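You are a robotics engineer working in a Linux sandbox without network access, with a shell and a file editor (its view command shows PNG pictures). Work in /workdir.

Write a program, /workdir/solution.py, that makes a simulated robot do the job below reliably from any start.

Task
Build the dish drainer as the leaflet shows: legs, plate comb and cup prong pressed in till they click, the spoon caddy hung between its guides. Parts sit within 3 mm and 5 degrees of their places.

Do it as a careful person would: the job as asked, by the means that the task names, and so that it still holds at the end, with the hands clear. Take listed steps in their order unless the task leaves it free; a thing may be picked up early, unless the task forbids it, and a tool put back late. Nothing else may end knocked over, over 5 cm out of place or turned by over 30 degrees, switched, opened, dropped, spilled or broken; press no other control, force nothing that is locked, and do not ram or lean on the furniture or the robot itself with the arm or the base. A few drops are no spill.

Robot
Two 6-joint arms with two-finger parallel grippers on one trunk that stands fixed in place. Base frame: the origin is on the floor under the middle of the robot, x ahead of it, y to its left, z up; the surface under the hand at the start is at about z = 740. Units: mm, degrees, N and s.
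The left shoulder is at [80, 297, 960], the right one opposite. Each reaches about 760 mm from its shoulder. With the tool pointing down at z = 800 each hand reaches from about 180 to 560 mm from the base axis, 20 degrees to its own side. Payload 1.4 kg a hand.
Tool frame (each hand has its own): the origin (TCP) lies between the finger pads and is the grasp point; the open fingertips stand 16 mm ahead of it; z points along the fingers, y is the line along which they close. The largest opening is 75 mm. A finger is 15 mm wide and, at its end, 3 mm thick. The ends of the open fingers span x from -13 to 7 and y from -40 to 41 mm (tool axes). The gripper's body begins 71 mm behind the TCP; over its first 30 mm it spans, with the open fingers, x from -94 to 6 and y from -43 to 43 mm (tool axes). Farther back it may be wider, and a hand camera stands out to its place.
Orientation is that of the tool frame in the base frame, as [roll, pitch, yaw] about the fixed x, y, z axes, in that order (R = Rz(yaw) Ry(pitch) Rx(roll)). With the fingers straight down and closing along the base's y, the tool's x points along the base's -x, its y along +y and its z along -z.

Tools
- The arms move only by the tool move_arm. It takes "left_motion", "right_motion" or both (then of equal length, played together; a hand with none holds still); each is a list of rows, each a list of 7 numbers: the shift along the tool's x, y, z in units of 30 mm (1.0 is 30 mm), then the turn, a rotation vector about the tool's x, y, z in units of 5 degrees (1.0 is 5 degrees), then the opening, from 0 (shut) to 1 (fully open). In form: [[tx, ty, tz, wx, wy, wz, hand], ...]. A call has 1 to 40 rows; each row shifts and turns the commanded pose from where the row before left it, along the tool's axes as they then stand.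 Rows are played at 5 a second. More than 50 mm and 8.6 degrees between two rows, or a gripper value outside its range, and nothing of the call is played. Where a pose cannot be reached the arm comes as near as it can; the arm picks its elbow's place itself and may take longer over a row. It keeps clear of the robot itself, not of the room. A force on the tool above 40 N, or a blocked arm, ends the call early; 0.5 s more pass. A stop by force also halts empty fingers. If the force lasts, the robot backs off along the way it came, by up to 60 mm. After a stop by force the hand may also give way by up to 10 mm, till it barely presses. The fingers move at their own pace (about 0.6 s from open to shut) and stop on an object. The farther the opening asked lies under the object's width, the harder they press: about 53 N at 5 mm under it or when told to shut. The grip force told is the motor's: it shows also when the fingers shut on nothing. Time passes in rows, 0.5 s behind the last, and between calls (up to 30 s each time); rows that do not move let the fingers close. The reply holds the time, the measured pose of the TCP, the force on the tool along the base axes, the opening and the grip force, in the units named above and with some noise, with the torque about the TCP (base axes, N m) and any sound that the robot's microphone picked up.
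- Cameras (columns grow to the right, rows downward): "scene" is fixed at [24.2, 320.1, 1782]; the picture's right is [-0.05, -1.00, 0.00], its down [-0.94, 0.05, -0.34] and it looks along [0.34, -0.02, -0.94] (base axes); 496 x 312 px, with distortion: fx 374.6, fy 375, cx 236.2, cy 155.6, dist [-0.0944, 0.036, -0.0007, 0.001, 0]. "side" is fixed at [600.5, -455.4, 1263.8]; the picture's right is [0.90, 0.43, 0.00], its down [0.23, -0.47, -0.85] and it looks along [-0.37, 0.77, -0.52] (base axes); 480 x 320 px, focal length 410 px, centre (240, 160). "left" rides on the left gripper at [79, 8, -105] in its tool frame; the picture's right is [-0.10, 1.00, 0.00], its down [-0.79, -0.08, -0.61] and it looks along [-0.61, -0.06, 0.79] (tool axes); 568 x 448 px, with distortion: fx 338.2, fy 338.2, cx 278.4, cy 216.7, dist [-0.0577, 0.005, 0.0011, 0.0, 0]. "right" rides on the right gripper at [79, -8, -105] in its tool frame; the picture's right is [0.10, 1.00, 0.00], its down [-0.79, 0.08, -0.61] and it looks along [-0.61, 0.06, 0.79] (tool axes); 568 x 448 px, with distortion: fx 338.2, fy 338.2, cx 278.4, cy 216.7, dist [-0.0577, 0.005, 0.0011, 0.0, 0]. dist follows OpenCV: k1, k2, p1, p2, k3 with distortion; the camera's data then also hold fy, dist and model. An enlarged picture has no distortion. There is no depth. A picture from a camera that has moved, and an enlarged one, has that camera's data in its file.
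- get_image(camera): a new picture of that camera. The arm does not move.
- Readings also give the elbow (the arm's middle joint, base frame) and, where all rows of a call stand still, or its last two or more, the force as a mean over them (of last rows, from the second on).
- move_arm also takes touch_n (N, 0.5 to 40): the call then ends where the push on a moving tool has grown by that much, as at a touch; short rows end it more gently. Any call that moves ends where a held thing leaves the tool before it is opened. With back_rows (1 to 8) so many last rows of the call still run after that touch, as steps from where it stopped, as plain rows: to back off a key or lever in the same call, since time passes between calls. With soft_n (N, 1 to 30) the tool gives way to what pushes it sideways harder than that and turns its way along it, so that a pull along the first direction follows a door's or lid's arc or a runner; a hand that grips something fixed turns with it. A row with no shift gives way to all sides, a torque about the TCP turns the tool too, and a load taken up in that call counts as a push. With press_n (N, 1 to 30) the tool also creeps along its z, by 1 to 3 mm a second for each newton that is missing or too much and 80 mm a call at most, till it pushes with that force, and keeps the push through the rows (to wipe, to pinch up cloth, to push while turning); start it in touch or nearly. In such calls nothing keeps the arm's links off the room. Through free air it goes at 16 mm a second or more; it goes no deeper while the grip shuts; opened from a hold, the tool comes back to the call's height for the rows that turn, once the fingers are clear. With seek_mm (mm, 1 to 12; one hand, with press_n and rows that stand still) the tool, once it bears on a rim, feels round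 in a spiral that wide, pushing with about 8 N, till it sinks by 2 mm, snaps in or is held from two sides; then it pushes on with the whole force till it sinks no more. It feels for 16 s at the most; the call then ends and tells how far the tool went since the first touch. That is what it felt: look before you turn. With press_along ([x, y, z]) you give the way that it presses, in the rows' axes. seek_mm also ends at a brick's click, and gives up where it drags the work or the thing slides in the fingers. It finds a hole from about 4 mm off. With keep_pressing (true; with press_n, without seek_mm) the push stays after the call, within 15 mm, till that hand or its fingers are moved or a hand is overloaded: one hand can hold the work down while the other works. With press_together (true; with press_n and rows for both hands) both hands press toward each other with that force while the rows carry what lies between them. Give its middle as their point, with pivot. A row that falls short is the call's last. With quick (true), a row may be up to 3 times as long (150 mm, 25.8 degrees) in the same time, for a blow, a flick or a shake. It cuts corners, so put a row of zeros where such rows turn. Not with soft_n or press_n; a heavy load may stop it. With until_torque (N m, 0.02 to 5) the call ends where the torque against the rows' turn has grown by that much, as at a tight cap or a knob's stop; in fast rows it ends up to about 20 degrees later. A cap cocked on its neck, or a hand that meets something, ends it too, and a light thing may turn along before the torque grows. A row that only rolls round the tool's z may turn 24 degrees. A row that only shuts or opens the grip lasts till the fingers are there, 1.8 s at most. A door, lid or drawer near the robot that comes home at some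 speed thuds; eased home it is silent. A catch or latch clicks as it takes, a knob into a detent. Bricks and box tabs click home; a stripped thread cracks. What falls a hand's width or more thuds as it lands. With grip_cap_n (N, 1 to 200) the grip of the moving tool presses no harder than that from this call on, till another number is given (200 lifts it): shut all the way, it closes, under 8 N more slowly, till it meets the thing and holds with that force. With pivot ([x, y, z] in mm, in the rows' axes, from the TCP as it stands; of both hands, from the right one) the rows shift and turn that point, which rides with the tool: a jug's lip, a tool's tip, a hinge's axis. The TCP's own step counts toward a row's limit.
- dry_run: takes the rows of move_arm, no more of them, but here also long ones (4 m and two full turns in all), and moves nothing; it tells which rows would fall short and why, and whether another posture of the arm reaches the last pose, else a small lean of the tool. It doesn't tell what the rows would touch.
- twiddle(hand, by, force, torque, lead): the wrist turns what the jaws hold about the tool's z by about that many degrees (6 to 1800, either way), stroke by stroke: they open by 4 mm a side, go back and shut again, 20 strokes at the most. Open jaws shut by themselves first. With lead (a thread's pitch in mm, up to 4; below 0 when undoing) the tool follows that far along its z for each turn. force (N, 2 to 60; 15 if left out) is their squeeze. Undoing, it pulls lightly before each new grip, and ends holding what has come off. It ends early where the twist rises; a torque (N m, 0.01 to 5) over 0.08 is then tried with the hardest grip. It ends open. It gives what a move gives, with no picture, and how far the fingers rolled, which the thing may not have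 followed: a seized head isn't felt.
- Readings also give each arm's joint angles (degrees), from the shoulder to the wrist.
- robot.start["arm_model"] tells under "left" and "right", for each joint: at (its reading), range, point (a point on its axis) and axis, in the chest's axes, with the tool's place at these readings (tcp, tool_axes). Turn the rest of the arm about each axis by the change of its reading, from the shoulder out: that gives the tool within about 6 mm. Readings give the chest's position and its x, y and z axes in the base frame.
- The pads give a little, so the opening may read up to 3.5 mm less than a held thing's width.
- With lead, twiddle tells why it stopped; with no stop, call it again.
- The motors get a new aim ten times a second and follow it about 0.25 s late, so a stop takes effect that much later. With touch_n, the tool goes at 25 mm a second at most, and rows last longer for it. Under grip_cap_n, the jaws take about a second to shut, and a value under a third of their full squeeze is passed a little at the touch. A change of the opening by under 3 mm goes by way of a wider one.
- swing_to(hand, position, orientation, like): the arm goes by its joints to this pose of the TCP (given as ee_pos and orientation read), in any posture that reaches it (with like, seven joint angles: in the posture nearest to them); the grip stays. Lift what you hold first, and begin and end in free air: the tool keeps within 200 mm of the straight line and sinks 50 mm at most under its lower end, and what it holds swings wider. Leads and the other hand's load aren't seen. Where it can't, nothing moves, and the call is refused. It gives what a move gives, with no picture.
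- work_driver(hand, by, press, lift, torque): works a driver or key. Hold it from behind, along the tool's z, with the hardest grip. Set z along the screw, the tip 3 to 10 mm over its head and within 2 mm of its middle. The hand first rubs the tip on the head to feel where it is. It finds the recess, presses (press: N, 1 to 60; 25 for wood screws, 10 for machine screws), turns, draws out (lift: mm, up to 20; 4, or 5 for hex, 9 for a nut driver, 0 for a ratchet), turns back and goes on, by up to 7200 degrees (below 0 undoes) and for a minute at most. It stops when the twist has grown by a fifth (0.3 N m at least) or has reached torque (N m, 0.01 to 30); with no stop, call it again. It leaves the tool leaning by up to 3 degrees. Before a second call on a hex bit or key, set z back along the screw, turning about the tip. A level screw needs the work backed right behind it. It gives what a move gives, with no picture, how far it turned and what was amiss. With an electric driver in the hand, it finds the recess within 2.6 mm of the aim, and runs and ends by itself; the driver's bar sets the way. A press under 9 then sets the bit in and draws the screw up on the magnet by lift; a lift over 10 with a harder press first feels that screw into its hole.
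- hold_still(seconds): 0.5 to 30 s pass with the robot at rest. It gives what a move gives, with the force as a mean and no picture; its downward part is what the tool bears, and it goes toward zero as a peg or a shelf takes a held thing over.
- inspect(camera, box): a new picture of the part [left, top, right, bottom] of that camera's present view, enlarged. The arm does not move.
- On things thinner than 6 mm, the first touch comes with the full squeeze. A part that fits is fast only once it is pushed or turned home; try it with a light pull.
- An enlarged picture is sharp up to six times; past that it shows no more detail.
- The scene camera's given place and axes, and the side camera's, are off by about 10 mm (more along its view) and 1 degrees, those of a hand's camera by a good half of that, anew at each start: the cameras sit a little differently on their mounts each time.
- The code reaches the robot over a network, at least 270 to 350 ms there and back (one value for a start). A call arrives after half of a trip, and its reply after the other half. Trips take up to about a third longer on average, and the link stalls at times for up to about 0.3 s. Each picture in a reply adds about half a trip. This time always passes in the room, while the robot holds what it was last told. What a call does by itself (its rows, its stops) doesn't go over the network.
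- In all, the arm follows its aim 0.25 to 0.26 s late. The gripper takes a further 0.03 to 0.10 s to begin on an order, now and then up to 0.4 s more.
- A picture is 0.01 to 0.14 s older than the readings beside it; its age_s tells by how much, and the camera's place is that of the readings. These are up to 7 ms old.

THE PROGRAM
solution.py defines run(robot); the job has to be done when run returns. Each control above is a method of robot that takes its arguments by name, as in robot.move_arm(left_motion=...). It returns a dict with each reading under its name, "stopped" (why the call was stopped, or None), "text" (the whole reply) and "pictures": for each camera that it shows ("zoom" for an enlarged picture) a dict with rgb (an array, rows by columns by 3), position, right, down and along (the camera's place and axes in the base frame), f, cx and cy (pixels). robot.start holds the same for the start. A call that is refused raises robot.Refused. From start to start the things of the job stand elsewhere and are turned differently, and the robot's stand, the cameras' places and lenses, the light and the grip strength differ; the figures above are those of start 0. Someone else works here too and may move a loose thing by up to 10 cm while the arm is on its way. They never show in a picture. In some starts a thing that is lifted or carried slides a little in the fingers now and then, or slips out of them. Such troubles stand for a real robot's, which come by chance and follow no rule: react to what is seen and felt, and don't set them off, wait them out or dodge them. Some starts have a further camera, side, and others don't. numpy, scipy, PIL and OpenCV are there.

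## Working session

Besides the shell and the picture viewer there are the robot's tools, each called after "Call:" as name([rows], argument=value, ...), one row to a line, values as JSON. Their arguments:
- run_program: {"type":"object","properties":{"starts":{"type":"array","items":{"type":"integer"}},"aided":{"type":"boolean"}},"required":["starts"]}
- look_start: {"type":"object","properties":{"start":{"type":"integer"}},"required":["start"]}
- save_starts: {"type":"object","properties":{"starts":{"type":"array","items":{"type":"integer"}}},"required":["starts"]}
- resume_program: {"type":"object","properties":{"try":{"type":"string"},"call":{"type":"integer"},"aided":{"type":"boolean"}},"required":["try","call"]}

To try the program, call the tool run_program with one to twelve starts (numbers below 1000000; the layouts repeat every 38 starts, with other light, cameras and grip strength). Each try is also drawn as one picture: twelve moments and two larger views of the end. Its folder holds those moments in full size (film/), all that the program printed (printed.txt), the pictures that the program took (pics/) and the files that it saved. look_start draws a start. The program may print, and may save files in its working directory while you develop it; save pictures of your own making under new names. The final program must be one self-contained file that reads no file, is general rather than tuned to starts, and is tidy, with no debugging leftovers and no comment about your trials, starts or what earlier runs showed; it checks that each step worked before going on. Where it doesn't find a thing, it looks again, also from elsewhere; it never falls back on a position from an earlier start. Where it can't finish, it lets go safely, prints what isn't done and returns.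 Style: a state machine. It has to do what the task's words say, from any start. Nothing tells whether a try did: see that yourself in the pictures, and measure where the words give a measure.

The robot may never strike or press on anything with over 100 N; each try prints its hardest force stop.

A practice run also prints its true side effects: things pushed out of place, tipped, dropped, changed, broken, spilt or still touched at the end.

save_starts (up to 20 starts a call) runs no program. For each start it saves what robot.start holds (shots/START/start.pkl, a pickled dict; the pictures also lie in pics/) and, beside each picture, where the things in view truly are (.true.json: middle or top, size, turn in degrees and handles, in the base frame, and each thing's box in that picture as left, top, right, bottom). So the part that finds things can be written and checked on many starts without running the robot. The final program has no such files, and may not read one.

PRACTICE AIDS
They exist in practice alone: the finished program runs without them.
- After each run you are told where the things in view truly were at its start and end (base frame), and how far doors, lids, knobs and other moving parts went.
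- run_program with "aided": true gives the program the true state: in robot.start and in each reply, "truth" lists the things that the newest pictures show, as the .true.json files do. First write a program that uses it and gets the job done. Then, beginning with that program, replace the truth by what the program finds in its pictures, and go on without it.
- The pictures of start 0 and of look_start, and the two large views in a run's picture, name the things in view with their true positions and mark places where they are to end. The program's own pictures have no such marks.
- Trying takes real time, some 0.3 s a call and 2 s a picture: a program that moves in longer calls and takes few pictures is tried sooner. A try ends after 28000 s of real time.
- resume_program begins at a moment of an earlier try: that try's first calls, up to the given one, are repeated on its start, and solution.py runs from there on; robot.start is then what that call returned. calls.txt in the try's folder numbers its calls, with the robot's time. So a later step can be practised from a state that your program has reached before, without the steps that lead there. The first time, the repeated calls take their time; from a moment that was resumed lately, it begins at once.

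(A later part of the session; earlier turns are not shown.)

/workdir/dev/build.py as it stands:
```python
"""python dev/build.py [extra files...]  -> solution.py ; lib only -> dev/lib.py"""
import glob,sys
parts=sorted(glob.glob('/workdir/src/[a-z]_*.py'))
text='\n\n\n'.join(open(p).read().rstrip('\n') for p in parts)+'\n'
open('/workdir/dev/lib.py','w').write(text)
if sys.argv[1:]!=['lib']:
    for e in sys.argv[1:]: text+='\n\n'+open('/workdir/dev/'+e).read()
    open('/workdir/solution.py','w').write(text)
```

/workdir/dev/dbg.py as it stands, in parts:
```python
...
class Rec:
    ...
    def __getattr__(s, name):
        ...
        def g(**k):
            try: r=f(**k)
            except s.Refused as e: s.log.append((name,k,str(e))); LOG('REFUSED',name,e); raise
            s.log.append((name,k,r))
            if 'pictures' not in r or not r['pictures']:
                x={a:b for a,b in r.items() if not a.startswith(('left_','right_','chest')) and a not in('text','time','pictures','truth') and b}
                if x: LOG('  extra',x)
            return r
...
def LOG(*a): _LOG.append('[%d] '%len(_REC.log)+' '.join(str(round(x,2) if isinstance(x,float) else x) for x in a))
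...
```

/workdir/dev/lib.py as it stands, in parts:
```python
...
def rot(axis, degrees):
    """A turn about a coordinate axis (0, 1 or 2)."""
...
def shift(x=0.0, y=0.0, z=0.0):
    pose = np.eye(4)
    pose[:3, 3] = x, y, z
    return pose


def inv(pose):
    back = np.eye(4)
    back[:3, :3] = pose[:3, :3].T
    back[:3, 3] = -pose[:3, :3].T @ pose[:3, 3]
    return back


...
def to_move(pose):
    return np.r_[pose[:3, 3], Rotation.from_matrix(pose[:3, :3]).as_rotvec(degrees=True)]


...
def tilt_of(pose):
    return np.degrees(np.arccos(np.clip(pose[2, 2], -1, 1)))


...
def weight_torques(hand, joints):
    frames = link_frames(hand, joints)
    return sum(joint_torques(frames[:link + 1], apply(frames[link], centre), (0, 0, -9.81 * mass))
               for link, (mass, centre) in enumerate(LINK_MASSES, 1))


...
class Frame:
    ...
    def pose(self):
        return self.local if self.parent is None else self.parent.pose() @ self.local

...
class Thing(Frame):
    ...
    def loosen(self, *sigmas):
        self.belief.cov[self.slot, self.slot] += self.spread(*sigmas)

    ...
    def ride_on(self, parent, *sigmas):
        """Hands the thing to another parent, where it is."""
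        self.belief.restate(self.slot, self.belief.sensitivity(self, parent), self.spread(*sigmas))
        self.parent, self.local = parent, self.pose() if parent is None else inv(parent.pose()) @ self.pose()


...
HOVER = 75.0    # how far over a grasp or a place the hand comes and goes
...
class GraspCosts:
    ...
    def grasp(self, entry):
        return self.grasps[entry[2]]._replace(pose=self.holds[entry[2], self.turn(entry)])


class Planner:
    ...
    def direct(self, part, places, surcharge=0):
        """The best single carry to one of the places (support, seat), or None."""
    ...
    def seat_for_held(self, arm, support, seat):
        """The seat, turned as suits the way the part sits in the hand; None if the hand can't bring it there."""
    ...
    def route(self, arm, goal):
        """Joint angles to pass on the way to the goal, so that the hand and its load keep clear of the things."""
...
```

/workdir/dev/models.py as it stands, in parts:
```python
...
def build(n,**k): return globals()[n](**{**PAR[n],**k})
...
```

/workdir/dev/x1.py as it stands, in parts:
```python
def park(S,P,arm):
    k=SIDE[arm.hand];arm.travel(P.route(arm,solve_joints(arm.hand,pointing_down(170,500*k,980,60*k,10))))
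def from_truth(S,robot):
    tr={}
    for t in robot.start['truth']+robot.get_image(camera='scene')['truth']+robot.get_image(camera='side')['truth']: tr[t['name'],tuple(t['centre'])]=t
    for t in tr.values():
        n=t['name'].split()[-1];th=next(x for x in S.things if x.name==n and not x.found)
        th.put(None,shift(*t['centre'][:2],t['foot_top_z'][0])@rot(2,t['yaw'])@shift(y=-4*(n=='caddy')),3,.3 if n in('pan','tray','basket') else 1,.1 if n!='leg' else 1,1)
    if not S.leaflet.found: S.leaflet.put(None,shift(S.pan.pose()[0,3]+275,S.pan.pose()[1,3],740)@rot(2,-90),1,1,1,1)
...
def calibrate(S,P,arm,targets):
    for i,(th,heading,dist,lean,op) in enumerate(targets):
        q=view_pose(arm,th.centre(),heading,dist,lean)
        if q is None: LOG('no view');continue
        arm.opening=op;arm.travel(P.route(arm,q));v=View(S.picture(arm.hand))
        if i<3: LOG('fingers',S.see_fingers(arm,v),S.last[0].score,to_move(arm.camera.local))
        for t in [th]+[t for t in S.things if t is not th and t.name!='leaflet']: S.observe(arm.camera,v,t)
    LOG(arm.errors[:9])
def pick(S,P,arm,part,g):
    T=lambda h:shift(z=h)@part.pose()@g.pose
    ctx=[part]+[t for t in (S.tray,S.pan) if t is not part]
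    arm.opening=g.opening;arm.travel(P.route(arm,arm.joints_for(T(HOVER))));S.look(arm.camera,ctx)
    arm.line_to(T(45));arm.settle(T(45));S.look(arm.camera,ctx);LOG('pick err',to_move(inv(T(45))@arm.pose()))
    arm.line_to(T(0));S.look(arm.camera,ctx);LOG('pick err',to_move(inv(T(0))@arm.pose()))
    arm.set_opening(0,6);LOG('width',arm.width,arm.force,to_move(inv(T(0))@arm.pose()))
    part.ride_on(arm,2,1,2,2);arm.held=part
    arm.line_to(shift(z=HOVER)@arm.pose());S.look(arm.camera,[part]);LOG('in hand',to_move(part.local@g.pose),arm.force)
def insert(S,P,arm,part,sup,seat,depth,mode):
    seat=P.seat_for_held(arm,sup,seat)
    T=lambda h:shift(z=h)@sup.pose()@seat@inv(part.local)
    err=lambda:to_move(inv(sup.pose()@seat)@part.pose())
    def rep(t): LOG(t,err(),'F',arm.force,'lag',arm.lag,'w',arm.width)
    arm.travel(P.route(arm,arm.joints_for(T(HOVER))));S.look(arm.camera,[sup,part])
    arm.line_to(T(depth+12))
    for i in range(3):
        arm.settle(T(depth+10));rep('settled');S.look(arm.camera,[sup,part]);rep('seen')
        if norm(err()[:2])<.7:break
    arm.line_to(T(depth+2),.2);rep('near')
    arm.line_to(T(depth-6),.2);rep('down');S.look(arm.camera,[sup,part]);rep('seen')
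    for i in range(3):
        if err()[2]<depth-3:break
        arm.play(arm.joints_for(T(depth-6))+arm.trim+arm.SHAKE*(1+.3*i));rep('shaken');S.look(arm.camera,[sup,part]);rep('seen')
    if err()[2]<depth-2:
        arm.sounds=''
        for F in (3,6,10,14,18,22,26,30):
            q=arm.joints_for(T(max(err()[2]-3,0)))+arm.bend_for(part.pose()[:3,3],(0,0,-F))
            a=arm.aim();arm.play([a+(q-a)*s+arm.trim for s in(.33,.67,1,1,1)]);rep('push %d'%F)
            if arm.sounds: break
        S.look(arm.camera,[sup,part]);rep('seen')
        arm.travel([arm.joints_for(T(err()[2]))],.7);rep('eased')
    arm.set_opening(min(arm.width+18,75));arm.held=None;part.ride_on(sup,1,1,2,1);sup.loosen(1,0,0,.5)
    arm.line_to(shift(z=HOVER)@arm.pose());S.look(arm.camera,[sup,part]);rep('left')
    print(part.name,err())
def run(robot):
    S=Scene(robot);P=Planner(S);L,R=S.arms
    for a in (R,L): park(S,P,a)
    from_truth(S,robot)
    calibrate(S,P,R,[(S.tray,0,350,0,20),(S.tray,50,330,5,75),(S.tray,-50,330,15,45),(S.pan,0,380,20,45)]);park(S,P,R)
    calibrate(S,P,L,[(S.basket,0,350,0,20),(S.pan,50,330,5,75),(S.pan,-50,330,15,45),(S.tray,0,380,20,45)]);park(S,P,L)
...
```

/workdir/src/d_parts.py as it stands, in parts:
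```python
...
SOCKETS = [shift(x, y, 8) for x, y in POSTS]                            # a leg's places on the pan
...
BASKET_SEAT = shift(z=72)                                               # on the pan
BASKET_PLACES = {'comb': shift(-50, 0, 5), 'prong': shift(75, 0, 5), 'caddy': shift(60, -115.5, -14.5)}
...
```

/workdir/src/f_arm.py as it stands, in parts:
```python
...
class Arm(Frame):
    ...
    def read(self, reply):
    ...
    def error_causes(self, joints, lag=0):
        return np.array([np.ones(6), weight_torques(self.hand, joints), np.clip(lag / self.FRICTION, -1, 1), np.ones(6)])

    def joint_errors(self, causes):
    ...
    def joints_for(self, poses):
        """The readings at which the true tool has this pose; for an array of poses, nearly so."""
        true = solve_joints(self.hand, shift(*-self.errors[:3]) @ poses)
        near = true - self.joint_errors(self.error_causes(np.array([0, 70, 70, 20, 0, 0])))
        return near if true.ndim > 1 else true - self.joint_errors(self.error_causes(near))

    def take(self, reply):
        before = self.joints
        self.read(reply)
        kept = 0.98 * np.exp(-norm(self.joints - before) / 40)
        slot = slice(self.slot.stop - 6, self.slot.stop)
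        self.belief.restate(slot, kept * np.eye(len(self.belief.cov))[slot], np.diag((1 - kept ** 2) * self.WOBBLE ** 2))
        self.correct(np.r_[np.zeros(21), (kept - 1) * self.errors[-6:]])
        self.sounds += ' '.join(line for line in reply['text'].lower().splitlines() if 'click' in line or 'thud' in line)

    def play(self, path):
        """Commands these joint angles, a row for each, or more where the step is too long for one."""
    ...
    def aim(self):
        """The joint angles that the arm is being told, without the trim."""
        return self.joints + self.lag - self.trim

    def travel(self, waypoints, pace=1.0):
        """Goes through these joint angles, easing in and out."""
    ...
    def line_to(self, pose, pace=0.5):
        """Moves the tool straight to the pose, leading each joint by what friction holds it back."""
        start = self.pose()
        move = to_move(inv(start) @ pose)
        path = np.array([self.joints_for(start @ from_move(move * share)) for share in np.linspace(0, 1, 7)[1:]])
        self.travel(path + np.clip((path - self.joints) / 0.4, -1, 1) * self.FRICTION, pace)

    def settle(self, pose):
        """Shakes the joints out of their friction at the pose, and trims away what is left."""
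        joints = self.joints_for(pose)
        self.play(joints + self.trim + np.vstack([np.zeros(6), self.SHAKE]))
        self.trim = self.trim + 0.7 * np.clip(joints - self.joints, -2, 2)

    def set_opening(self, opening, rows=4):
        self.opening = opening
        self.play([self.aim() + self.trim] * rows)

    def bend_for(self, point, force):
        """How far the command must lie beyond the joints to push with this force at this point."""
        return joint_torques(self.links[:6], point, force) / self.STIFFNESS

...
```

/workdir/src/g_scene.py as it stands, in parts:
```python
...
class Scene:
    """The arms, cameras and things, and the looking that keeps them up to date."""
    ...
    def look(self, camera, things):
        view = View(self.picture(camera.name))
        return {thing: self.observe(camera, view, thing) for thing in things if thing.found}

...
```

Call:
run_program(starts=[11], aided=true)

```text
start 11: the program ran to its end; ended at 121 s after 51 calls; force stops 0; side effects: drainer leg1 is still touched; picture: runs/010_start11/film.png
truly, at the start (base frame, mm): drainer drip pan middle [462.0, 125.0, 751.0], turned 11.0 degrees; drainer basket middle [431.0, 432.0, 772.0], turned -147.0 degrees; spoon caddy middle [398.0, -232.0, 782.0], turned -94.0 degrees; drainer leg middle [375.0, -80.0, 784.0], turned 86.0 degrees; drainer leg middle [370.0, -139.0, 784.0], turned 86.0 degrees; drainer leg middle [434.0, -84.0, 784.0], turned 86.0 degrees; drainer leg middle [430.0, -144.0, 784.0], turned 86.0 degrees; plate comb middle [522.0, -125.0, 771.0], turned -94.0 degrees; cup prong middle [513.0, -245.0, 787.0], turned 86.0 degrees; yellow parts tray middle [449.0, -165.0, 750.0], turned -94.0 degrees
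truly, at the end (base frame, mm): drainer drip pan middle [460.0, 126.0, 751.0], turned 11.0 degrees; drainer basket middle [431.0, 432.0, 772.0], turned -147.0 degrees; spoon caddy middle [398.0, -232.0, 782.0], turned -94.0 degrees; drainer leg middle [586.0, 79.0, 787.0], turned 116.0 degrees; drainer leg middle [370.0, -140.0, 784.0], turned 86.0 degrees; drainer leg middle [434.0, -84.0, 784.0], turned 86.0 degrees; drainer leg middle [430.0, -144.0, 784.0], turned 86.0 degrees; plate comb middle [522.0, -125.0, 771.0], turned -94.0 degrees; cup prong middle [513.0, -245.0, 787.0], turned 86.0 degrees; drainer leaflet middle [730.0, 160.0, 873.0], turned -90.0 degrees; yellow parts tray middle [449.0, -165.0, 750.0], turned -94.0 degrees
Traceback (most recent call last):
  File "solution.py", line 1074, in run
    try: _run(_REC)
         ~~~~^^^^^^
  File "solution.py", line 1027, in run
    last=c.arm;pick(S,P,c.arm,leg,c.grasp);insert(S,P,c.arm,leg,S.pan,seat,14,0)
                                           ~~~~~~^^^^^^^^^^^^^^^^^^^^^^^^^^^^^^^
  File "solution.py", line 1009, in insert
    a=arm.aim();arm.play([a+(q-a)*s+arm.trim for s in(.33,.67,1,1,1)]);rep('push %d'%F)
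                ~~~~~~~~^^^^^^^^^^^^^^^^^^^^^^^^^^^^^^^^^^^^^^^^^^^^^^
  File "solution.py", line 729, in play
    raise Setback(reply['stopped'])
<run_path>.Setback: stopped in row 5 (left hand): the arm was blocked; the commanded pose is now the measured one

calls 51 wall 77 cpu 5
```

```bash
cd /workdir/runs/010_start11 && grep -v "^\[[0-9]\] \|^\[1[0-9]\]  \|^\[2[0-2]\]  " log.txt | head -90
```

```text
[10] fingers True 0.6 [ 71.3  -7.8 -97.  -30.4 -28.9  81.6]
[12] [-2.8  4.2 -2.7  0.2 -0.6 -0.3 -0.6 -1.3 -0.9]
[15] fingers True 0.48 [  78.2    8.1 -106.5  -27.6  -30.    91.7]
[17] fingers True 0.51 [  81.9    7.9 -107.8  -28.6  -30.9   91.4]
[19] fingers True 0.5 [  82.6    8.2 -107.6  -28.9  -31.3   91.3]
[21] [10.2  0.   0.  -0.5 -0.3 -0.6  2.2  1.7 -0.2]
[22] PLAN left 0.63 25.0
[23]   extra {"left joints allow a turn about the tool's z of": [120.0, -120.0]}
[24]    see left leg ok 0.67/85 [ 0.   1.5 -1.6  0.2 -0.1 -0.1]
[24]    see left tray ok 0.61/380 [ 0.4  0.6 -0.1  0.1  0.1  0. ]
[25]   extra {"left joints allow a turn about the tool's z of": [120.0, -120.0]}
[26]   extra {"left joints allow a turn about the tool's z of": [120.0, -120.0]}
[27]    see left leg ok 0.67/97 [ 0.1  0.9 -0.1  0.1 -0.2 -0.1]
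[27]    see left tray ok 0.63/399 [ 0.   0.2  0.7  0.1 -0.   0. ]
[27] pick err [ 0.4 -0.6  1.3 -0.2  0.1  0.1]
[28]   extra {"left joints allow a turn about the tool's z of": [120.0, -120.0]}
[29]    see left leg ok 0.74/97 [ 1.   0.9 -0.6  0.2 -0.2 -0. ]
[29]    see left tray ok 0.57/405 [ 0.4  0.4  0.5  0.1 -0.2  0. ]
[29]    see left pan NO 0.33/18 0.64/11 0.11/100 [0. 0. 0. 0. 0. 0.]
[29] pick err [-2.4 -0.8 -1.1 -0.1 -0.4  0.1]
[30]   extra {"left joints allow a turn about the tool's z of": [120.0, -120.0]}
[30] width 17.6 [0.  0.1 2.5] [-1.  -0.6  0.3 -0.2 -0.3  0.1]
[31]   extra {"left joints allow a turn about the tool's z of": [120.0, -120.0]}
[32]    see left leg ok 0.57/84 [-0.3  0.2 -0.1 -0.4 -0.3 -0. ]
[32] in hand [ 1.  -0.1 -0.2 -0.3  0.2  0.1] [ 0.  -0.9 -1.7]
[33]   extra {"left joints allow a turn about the tool's z of": [120.0, -110.0]}
[34]    see left pan ok 0.72/123 [ 0.5  1.5 -0.1 -0.2  0.   0.2]
[34]    see left leg ok 0.63/85 [-0.1  0.1  0.   0.   0.1 -0. ]
[35]   extra {"left joints allow a turn about the tool's z of": [120.0, -110.0]}
[36]   extra {"left joints allow a turn about the tool's z of": [120.0, -110.0]}
[36] settled [ 0.1 -0.6 25.9  0.1  0.4  0.3] F [0.1 0.  0.2] lag [-0.   0.1 -0.4  0.2 -0.   0.3] w 17.6
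[37]    see left pan ok 0.47/175 0.64/175 [-0.4  1.5 -1.4 -0.3  0.2 -0.3]
[37]    see left leg ok 0.55/84 [ 0.   0.1 -0.   0.1 -0.1  0. ]
[37] seen [-1.  -0.9 27.3 -0.1  0.1  0.6] F [0.1 0.  0.2] lag [-0.   0.1 -0.4  0.2 -0.   0.3] w 17.6
[38]   extra {"left joints allow a turn about the tool's z of": [120.0, -110.0]}
[38] settled [-1.2  1.  24.5  0.1  0.1 -0.2] F [ 1.6 -1.1 -0.2] lag [ 0.1 -0.  -0.1 -0.1  0.   0.2] w 17.6
[39]    see left pan ok 0.62/174 [ 0.7 -0.  -0.  -0.1 -0.1 -0.1]
[39]    see left leg ok 0.54/84 0.54/85 0.54/85 [ 0.1  0.1  0.   0.  -0.  -0. ]
[39] seen [-0.9  1.7 24.2  0.1 -0.1 -0.2] F [ 1.6 -1.1 -0.2] lag [ 0.1 -0.  -0.1 -0.1  0.   0.2] w 17.6
[40]   extra {"left joints allow a turn about the tool's z of": [120.0, -110.0]}
[40] settled [ 0.4  2.4 20.3  0.2 -0.4 -0.1] F [0.  1.5 0.5] lag [ 0.2 -0.3 -0.5  0.1 -0.2  0.2] w 17.6
[41]    see left pan ok 0.62/167 [-0.4 -0.4 -0.  -0.   0.1 -0.1]
[41]    see left leg ok 0.59/84 [ 0.  0.  0.  0. -0.  0.]
[41] seen [ 0.8  1.8 20.4  0.1 -0.5 -0. ] F [0.  1.5 0.5] lag [ 0.2 -0.3 -0.5  0.1 -0.2  0.2] w 17.6
[42]   extra {"left joints allow a turn about the tool's z of": [120.0, -110.0]}
[42] near [-0.4  0.3 16.6 -0.2 -0.1 -0.1] F [ 0.3 -0.8 -0.2] lag [ 0.2  0.1  0.1 -0.2 -0.4  0.2] w 17.6
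[43]   extra {"left joints allow a turn about the tool's z of": [120.0, -110.0]}
[43] down [ 0.4 -0.4  9.  -0.3  0.   0.1] F [-1.4 -0.9 -0.1] lag [ 0.1  0.8 -0.3  0.2 -0.4  0.2] w 17.6
[44]    see left pan ok 0.57/166 [-0.   0.8 -0.4  0.1  0.1  0. ]
[44]    see left leg ok 0.60/75 [0.1 0.1 0.  0.  0.  0. ]
[44] seen [-0.4 -0.1  9.7 -0.3  0.1  0.1] F [-1.4 -0.9 -0.1] lag [ 0.1  0.8 -0.3  0.2 -0.4  0.2] w 17.6
[45]   extra {"left joints allow a turn about the tool's z of": [120.0, -110.0]}
[45] push 3 [ 1.6  0.9  3.6  0.1 -0.3 -0. ] F [-2.4  1.   0.2] lag [ 0.1  1.2 -0.4  1.6 -0.2  0.1] w 17.6
[46]   extra {"left joints allow a turn about the tool's z of": [120.0, -110.0]}
[46] push 6 [ 1.8  2.3 -0.7  0.4 -0.6 -0.2] F [-0.7  0.2  5.9] lag [ 0.1  2.3  1.3  1.2 -0.1  0.1] w 17.6
[47]   extra {"left joints allow a turn about the tool's z of": [120.0, -110.0]}
[47] push 10 [ 2.5  2.  -2.1  0.5 -0.7 -0. ] F [-0.7  0.5  9.8] lag [ 0.1  4.1  2.3  2.3 -0.2  0.2] w 17.6
[48]   extra {"left joints allow a turn about the tool's z of": [120.0, -110.0], 'heard': 'snap'}
[48] push 14 [ 2.2  3.3 -4.5  0.4 -0.7 -0.1] F [-0.  -0.1 15.2] lag [ 0.2  6.   2.5  4.1 -0.3  0.2] w 17.6
[49]   extra {"left joints allow a turn about the tool's z of": [120.0, -110.0]}
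[49] push 18 [ 3.8  2.9 -6.4  0.8 -1.2 -0. ] F [-2.9  0.3 18.9] lag [ 0.1  7.1  4.6  4.2 -0.4  0.1] w 17.6
[50]   extra {"left joints allow a turn about the tool's z of": [120.0, -110.0]}
[50] push 22 [ 5.6  4.7 -9.5  1.  -1.4 -0. ] F [-0.9 -0.  23.2] lag [ 0.1  9.1  4.5  5.6 -0.4  0.1] w 17.6
[51]   extra {'stopped': 'stopped in row 5 (left hand): the arm was blocked; the commanded pose is now the measured one', "left joints allow a turn about the tool's z of": [120.0, -110.0], 'stops so far': 1, 'stopped in row 5 (left hand)': 'the arm was blocked; the commanded pose is now the measured one'}
[51] Traceback (most recent call last):
  File "solution.py", line 1074, in run
    try: _run(_REC)
         ~~~~^^^^^^
  File "solution.py", line 1027, in run
    last=c.arm;pick(S,P,c.arm,leg,c.grasp);insert(S,P,c.arm,leg,S.pan,seat,14,0)
                                           ~~~~~~^^^^^^^^^^^^^^^^^^^^^^^^^^^^^^^
  File "solution.py", line 1009, in insert
    a=arm.aim();arm.play([a+(q-a)*s+arm.trim for s in(.33,.67,1,1,1)]);rep('push %d'%F)
                ~~~~~~~~^^^^^^^^^^^^^^^^^^^^^^^^^^^^^^^^^^^^^^^^^^^^^^
  File "solution.py", line 729, in play
    raise Setback(reply['stopped'])
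<run_path>.Setback: stopped in row 5 (left hand): the arm was blocked; the commanded pose is now the measured one
```

View /workdir/runs/010_start11/ov_041.jpg

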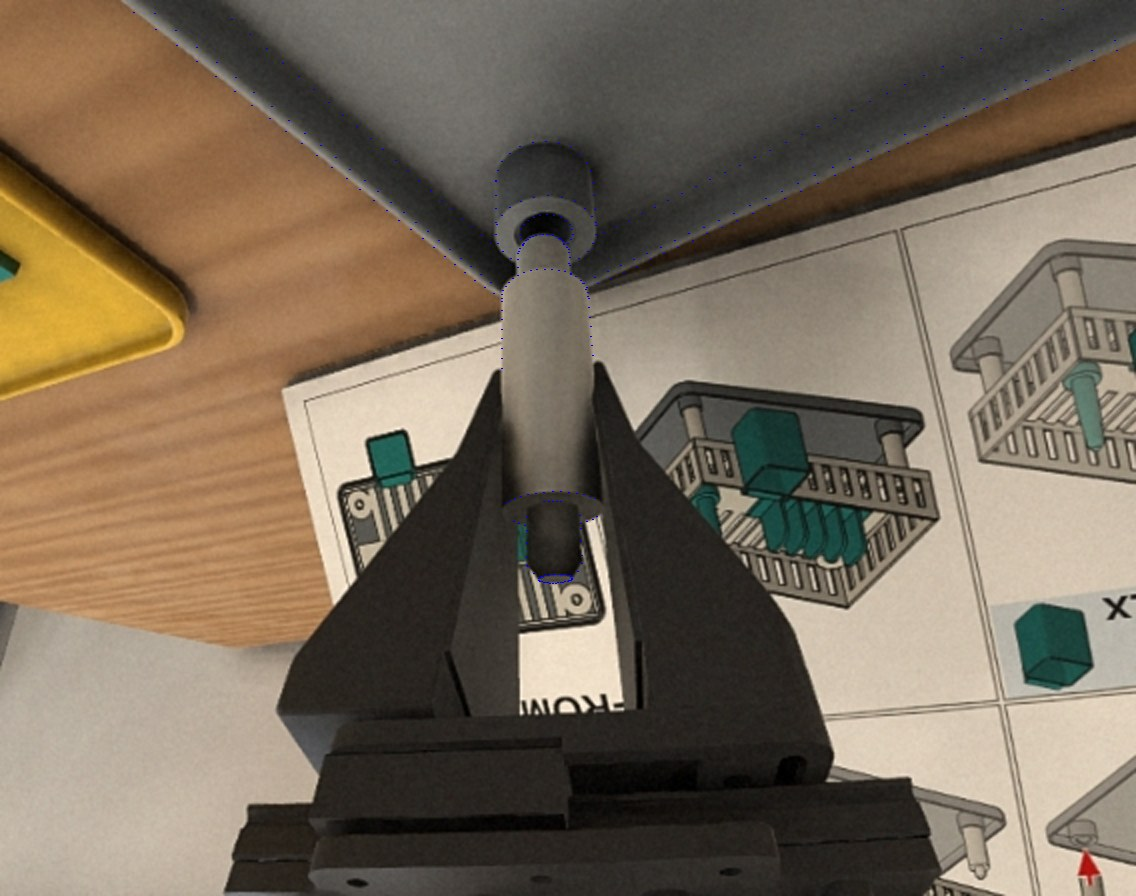

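```bash
cd /workdir/src && python - <<'EOF'
p='f_arm.py';s=open(p).read()
s=s.replace('''        return np.array([np.ones(6), weight_torques(self.hand, joints), np.clip(lag / self.FRICTION, -1, 1), np.ones(6)])
''','''        rubbing = np.clip(lag, -self.FRICTION, self.FRICTION)
        load = weight_torques(self.hand, joints) - self.STIFFNESS * (lag - rubbing)
        return np.array([np.ones(6), load, rubbing / self.FRICTION, np.ones(6)])
''')
s=s.replace('''        self.sounds += ' '.join(line for line in reply['text'].lower().splitlines() if 'click' in line or 'thud' in line)
''','''        self.sounds += str(reply.get('heard') or '')
''')
open(p,'w').write(s)
EOF
cd ../dev && sed -i "s/not a.startswith(('left_','right_','chest'))/not a.startswith(('left','right','chest','stopped in','stops so'))/" dbg.py && python - <<'EOF'
s=open('x1.py').read()
s=s[:s.index('def pick(')]+'''
def pick(S,P,arm,part,g):
    T=lambda h:shift(z=h)@part.pose()@g.pose
    ctx=[part]+[t for t in (S.tray,S.pan) if t is not part]
    arm.opening=g.opening;arm.travel(P.route(arm,arm.joints_for(T(HOVER))));S.look(arm.camera,ctx)
    arm.line_to(T(40));S.look(arm.camera,ctx);LOG('pick err',to_move(inv(T(40))@arm.pose()))
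    arm.line_to(T(0));S.look(arm.camera,ctx);LOG('pick err',to_move(inv(T(0))@arm.pose()))
    arm.set_opening(0,6);LOG('width',arm.width,arm.force,to_move(inv(T(0))@arm.pose()))
    part.ride_on(arm,2,1,2,2);arm.held=part
    arm.line_to(shift(z=HOVER)@arm.pose());S.look(arm.camera,[part]);LOG('in hand',to_move(part.local@g.pose),arm.force,arm.width,arm.lag)
def insert(S,P,arm,part,sup,seat,depth,forces):
    s2=P.seat_for_held(arm,sup,seat)
    if s2 is None: LOG('no seat')
    else: seat=s2
    T=lambda h:shift(z=h)@sup.pose()@seat@inv(part.local)
    err=lambda:to_move(inv(sup.pose()@seat)@part.pose())
    ctx=[sup,part]+([l for l in S.legs if l.parent is S.pan] if part is S.basket else [])
    def rep(t): LOG(t,err(),'F',arm.force,'lag',arm.lag,'w',arm.width)
    arm.travel(P.route(arm,arm.joints_for(T(HOVER))));S.look(arm.camera,ctx);trim=arm.trim
    arm.line_to(T(depth+25))
    if part is S.basket:
        for i in range(3): arm.settle(T(depth+25));rep('settled')
    S.look(arm.camera,ctx);rep('seen')
    for h in (12,6,2):
        arm.line_to(T(depth+h),.2);rep('near');S.look(arm.camera,ctx);rep('seen')
    arm.line_to(T(depth-6),.2);rep('down');S.look(arm.camera,ctx);rep('seen')
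    for i in range(3):
        if err()[2]<depth-3:break
        arm.play(arm.joints_for(T(depth-8))+arm.trim+arm.SHAKE*(1+.3*i));rep('shaken');S.look(arm.camera,ctx);rep('seen')
    if err()[2]<depth-1:
        arm.sounds=''
        for F in forces:
            q=arm.joints_for(T(max(err()[2]-3,0)))+arm.bend_for((arm if part in(S.basket,S.caddy) else part).pose()[:3,3],(0,0,-F))
            a=arm.aim();arm.play([a+(q-a)*s+arm.trim for s in(.33,.67,1,1,1)]);rep('push %d'%F)
            if arm.sounds: break
        S.look(arm.camera,ctx);rep('seen')
        arm.travel([arm.joints_for(T(err()[2]))],.7);rep('eased')
    arm.trim=trim
    arm.set_opening(min(arm.width+16,75));arm.held=None;part.ride_on(sup,1,1,2,1);S.pan.loosen(1,0,0,.5)
    arm.line_to(shift(z=HOVER)@arm.pose());S.look(arm.camera,ctx);rep('left');part.fitted=True
    print(part.name,err(),arm.sounds)
def run(robot):
    S=Scene(robot);P=Planner(S);L,R=S.arms
    for a in (R,L): park(S,P,a)
    from_truth(S,robot)
    calibrate(S,P,R,[(S.tray,0,350,0,20),(S.tray,50,330,5,75),(S.tray,-50,330,15,45),(S.pan,0,380,20,45)]);park(S,P,R)
    calibrate(S,P,L,[(S.basket,0,350,0,20),(S.pan,50,330,5,75),(S.pan,-50,330,15,45),(S.tray,0,380,20,45)])
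    last=[L];todo=list(S.legs)
    def do(c,part,depth,forces):
        if c is None: print('no plan',part.name);return
        LOG('PLAN',part.name,c.arm.hand,c.cost,180-tilt_of(c.grasp.pose),c.grasp.pose[:3,3],c.grasp.width)
        if c.arm is not last[0]: park(S,P,last[0])
        last[0]=c.arm;pick(S,P,c.arm,part,c.grasp);insert(S,P,c.arm,part,c.support,c.seat,depth,forces)
    FF=(4,8,12,15,18,21)
    for seat in sorted(SOCKETS,key=lambda s:-(S.pan.pose()@s)[0,3]):
        cs=[(P.direct(l,[(S.pan,seat)]),l) for l in todo];c,leg=min([c for c in cs if c[0]],key=lambda c:c[0].cost);todo.remove(leg)
        do(c,leg,14,FF)
    seats=[BASKET_SEAT@rot(2,a) for a in(0,180)]
    do(P.direct(S.basket,[(S.pan,s) for s in seats]),S.basket,12,(2,5))
    for part,d,f in ((S.comb,9,FF),(S.prong,9,FF),(S.caddy,18,(2,))):
        do(P.direct(part,[(S.basket,BASKET_PLACES[part.name])]),part,d,f)
    park(S,P,last[0])
'''
open('x1.py','w').write(s)
EOF
python build.py x1.py dbg.py
```

```text
(no output)
```

Call:
run_program(starts=[11,16,23], aided=true)

```text
start 11: the program ran to its end; ended at 375 s after 205 calls; force stops 0; side effects: none; picture: runs/011_start11/film.png
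truly, at the start (base frame, mm): drainer drip pan middle [462.0, 125.0, 751.0], turned 11.0 degrees; drainer basket middle [431.0, 432.0, 772.0], turned -147.0 degrees; spoon caddy middle [398.0, -232.0, 782.0], turned -94.0 degrees; drainer leg middle [375.0, -80.0, 784.0], turned 86.0 degrees; drainer leg middle [370.0, -139.0, 784.0], turned 86.0 degrees; drainer leg middle [434.0, -84.0, 784.0], turned 86.0 degrees; drainer leg middle [430.0, -144.0, 784.0], turned 86.0 degrees; plate comb middle [522.0, -125.0, 771.0], turned -94.0 degrees; cup prong middle [513.0, -245.0, 787.0], turned 86.0 degrees; yellow parts tray middle [449.0, -165.0, 750.0], turned -94.0 degrees
truly, at the end (base frame, mm): drainer drip pan middle [459.0, 124.0, 751.0], turned 12.0 degrees; drainer basket middle [459.0, 124.0, 844.0], turned -169.0 degrees; spoon caddy middle [398.0, -232.0, 782.0], turned -94.0 degrees; drainer leg middle [553.0, 100.0, 760.0], turned -3.0 degrees; drainer leg middle [360.0, 32.0, 787.0], turned 116.0 degrees; drainer leg middle [557.0, 216.0, 787.0], turned 131.0 degrees; drainer leg middle [332.0, 170.0, 787.0], turned 116.0 degrees; plate comb middle [522.0, -125.0, 771.0], turned -94.0 degrees; cup prong middle [385.0, 110.0, 860.0], turned 147.0 degrees
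leg [-3.  -1.5 13.3 -0.4  0.8 -0.1] 
leg [ 0.4  0.4  1.7 -0.5  0.1 -0.1] snap
leg [0.3 0.3 1.1 0.1 0.1 0.1] snap
leg [-0.3  0.3  1.3  0.1 -0.5 -0.2] snap
basket [-1.  -0.4  1.6 -0.5  0.1  0. ] 
no plan comb
prong [ 0.3 -0.5 -0.7  0.4 -0.1 -0.1] snap
no plan caddy
calls 205 wall 314 cpu 15

start 16: the program ran to its end; ended at 329 s after 181 calls; force stops 1, the hardest at 40 N; side effects: drainer comb is still touched; picture: runs/011_start16/film.png
truly, at the start (base frame, mm): drainer drip pan middle [409.0, 160.0, 751.0], turned -165.0 degrees; drainer basket middle [440.0, 578.0, 772.0], turned -51.0 degrees; spoon caddy middle [407.0, -216.0, 782.0], turned -125.0 degrees; drainer leg middle [358.0, -65.0, 784.0], turned 91.0 degrees; drainer leg middle [359.0, -125.0, 784.0], turned 91.0 degrees; drainer leg middle [418.0, -63.0, 784.0], turned 91.0 degrees; drainer leg middle [419.0, -123.0, 784.0], turned 91.0 degrees; plate comb middle [509.0, -97.0, 771.0], turned -89.0 degrees; cup prong middle [511.0, -217.0, 787.0], turned 91.0 degrees; yellow parts tray middle [440.0, -143.0, 750.0], turned -89.0 degrees
truly, at the end (base frame, mm): drainer drip pan middle [406.0, 160.0, 751.0], turned -164.0 degrees; drainer basket middle [417.0, 162.0, 857.0], turned -164.0 degrees; spoon caddy middle [407.0, -216.0, 782.0], turned -125.0 degrees; drainer leg middle [535.0, 124.0, 787.0], turned 121.0 degrees; drainer leg middle [229.0, 7.0, 55.0], turned -150.0 degrees; drainer leg middle [497.0, 258.0, 787.0], turned 136.0 degrees; drainer leg middle [276.0, 196.0, 787.0], turned 120.0 degrees; plate comb middle [471.0, -71.0, 790.0], turned -89.0 degrees; cup prong middle [511.0, -217.0, 787.0], turned 91.0 degrees; yellow parts tray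 middle [439.0, -143.0, 750.0], turned -89.0 degrees; cake board middle [575.0, -155.0, 496.0], turned -90.0 degrees; drainer leaflet middle [712.0, 159.0, 873.0], turned -89.0 degrees; cake box inner wall middle [457.0, 160.0, 491.0], turned to -0.0 degrees (shut 90.0, open 0.0)
truly, parts that move: cake box inner wall turns from 90 (shut) to 0 (open) degrees: -0 at the start, -0 to -0 on the way, -0 at the end
leg [ 1.   0.8  2.5  0.1  0.3 -0.1] snap
leg [ 1.   0.9  2.1 -0.1 -0.1 -0.2] snap
leg [ 1.7 -5.7 16.5 -1.3 -0.3  0. ] thud
leg [-0.3  0.4  2.3 -0.  -0.1 -0.1] snap
basket [-7.2  2.  16.5 -0.4  0.  -0.2] snap
Traceback (most recent call last):
  File "solution.py", line 1090, in run
    try: _run(_REC)
         ~~~~^^^^^^
  File "solution.py", line 1043, in run
    do(P.direct(part,[(S.basket,BASKET_PLACES[part.name])]),part,d,f)
    ~~^^^^^^^^^^^^^^^^^^^^^^^^^^^^^^^^^^^^^^^^^^^^^^^^^^^^^^^^^^^^^^^
  File "solution.py", line 1035, in do
    last[0]=c.arm;pick(S,P,c.arm,part,c.grasp);insert(S,P,c.arm,part,c.support,c.seat,depth,forces)
                                               ~~~~~~^^^^^^^^^^^^^^^^^^^^^^^^^^^^^^^^^^^^^^^^^^^^^^
  File "solution.py", line 1001, in insert
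    arm.travel(P.route(arm,arm.joints_for(T(HOVER))));S.look(arm.camera,ctx);trim=arm.trim
    ~~~~~~~~~~^^^^^^^^^^^^^^^^^^^^^^^^^^^^^^^^^^^^^^^
  File "solution.py", line 746, in travel
    self.play(np.transpose([np.interp(times, rows, column) for column in waypoints.T]) + self.trim)
    ~~~~~~~~~^^^^^^^^^^^^^^^^^^^^^^^^^^^^^^^^^^^^^^^^^^^^^^^^^^^^^^^^^^^^^^^^^^^^^^^^^^^^^^^^^^^^^^
  File "solution.py", line 731, in play
    raise Setback(reply['stopped'])
<run_path>.Setback: stopped in row 2 (left hand): the force on the tool passed its limit at 40 N (the readings are from after the stop); the commanded pose is now the measured one

calls 181 wall 270 cpu 14

start 23: the program ran to its end; ended at 329 s after 160 calls; force stops 0; side effects: drainer pan does not stay where it was left; drainer leg1 does not stay where it was left; drainer leg3 does not stay where it was left; picture: runs/011_start23/film.png
truly, at the start (base frame, mm): drainer drip pan middle [436.0, 112.0, 751.0], turned -21.0 degrees; drainer basket middle [403.0, 429.0, 772.0], turned 157.0 degrees; spoon caddy middle [411.0, -239.0, 782.0], turned 90.0 degrees; drainer leg middle [375.0, -103.0, 784.0], turned 88.0 degrees; drainer leg middle [372.0, -163.0, 784.0], turned 88.0 degrees; drainer leg middle [435.0, -106.0, 784.0], turned 88.0 degrees; drainer leg middle [432.0, -165.0, 784.0], turned 88.0 degrees; plate comb middle [523.0, -144.0, 771.0], turned -92.0 degrees; cup prong middle [518.0, -264.0, 787.0], turned 88.0 degrees; yellow parts tray middle [451.0, -186.0, 750.0], turned -92.0 degrees
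truly, at the end (base frame, mm): drainer drip pan middle [505.0, 427.0, 794.0], turned 81.0 degrees; drainer basket middle [472.0, 571.0, 772.0], turned -161.0 degrees; spoon caddy middle [411.0, -239.0, 782.0], turned 90.0 degrees; drainer leg middle [456.0, 538.0, 862.0], turned -144.0 degrees; drainer leg middle [302.0, 81.0, 779.0], turned 113.0 degrees; drainer leg middle [594.0, 520.0, 846.0], turned -159.0 degrees; drainer leg middle [432.0, -165.0, 784.0], turned 88.0 degrees; plate comb middle [523.0, -144.0, 771.0], turned -92.0 degrees; cup prong middle [518.0, -264.0, 787.0], turned 88.0 degrees; yellow parts tray middle [451.0, -186.0, 750.0], turned -92.0 degrees; drainer leaflet middle [729.0, 135.0, 873.0], turned -88.0 degrees
leg [ 0.2  0.2  1.  -0.3  0.7  0. ] snap
leg [-2.5  4.   1.7  2.9  2.  -0. ] snap
leg [-21.8  16.8 -27.4   9.2   8.1  28.8] 
leg [-1.1  2.8 -5.9 -0.2 -0.6 -0. ] 
Traceback (most recent call last):
  File "solution.py", line 1090, in run
    try: _run(_REC)
         ~~~~^^^^^^
  File "solution.py", line 1041, in run
    do(P.direct(S.basket,[(S.pan,s) for s in seats]),S.basket,12,(2,5))
    ~~^^^^^^^^^^^^^^^^^^^^^^^^^^^^^^^^^^^^^^^^^^^^^^^^^^^^^^^^^^^^^^^^^
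  File "solution.py", line 1035, in do
    last[0]=c.arm;pick(S,P,c.arm,part,c.grasp);insert(S,P,c.arm,part,c.support,c.seat,depth,forces)
                                               ~~~~~~^^^^^^^^^^^^^^^^^^^^^^^^^^^^^^^^^^^^^^^^^^^^^^
  File "solution.py", line 1002, in insert
    arm.line_to(T(depth+25))
    ~~~~~~~~~~~^^^^^^^^^^^^^
  File "solution.py", line 753, in line_to
    self.travel(path + np.clip((path - self.joints) / 0.4, -1, 1) * self.FRICTION, pace)
    ~~~~~~~~~~~^^^^^^^^^^^^^^^^^^^^^^^^^^^^^^^^^^^^^^^^^^^^^^^^^^^^^^^^^^^^^^^^^^^^^^^^^
  File "solution.py", line 741, in travel
    raise Setback(f'the {self.hand} arm is too short')
<run_path>.Setback: the left arm is too short

calls 160 wall 250 cpu 17
```

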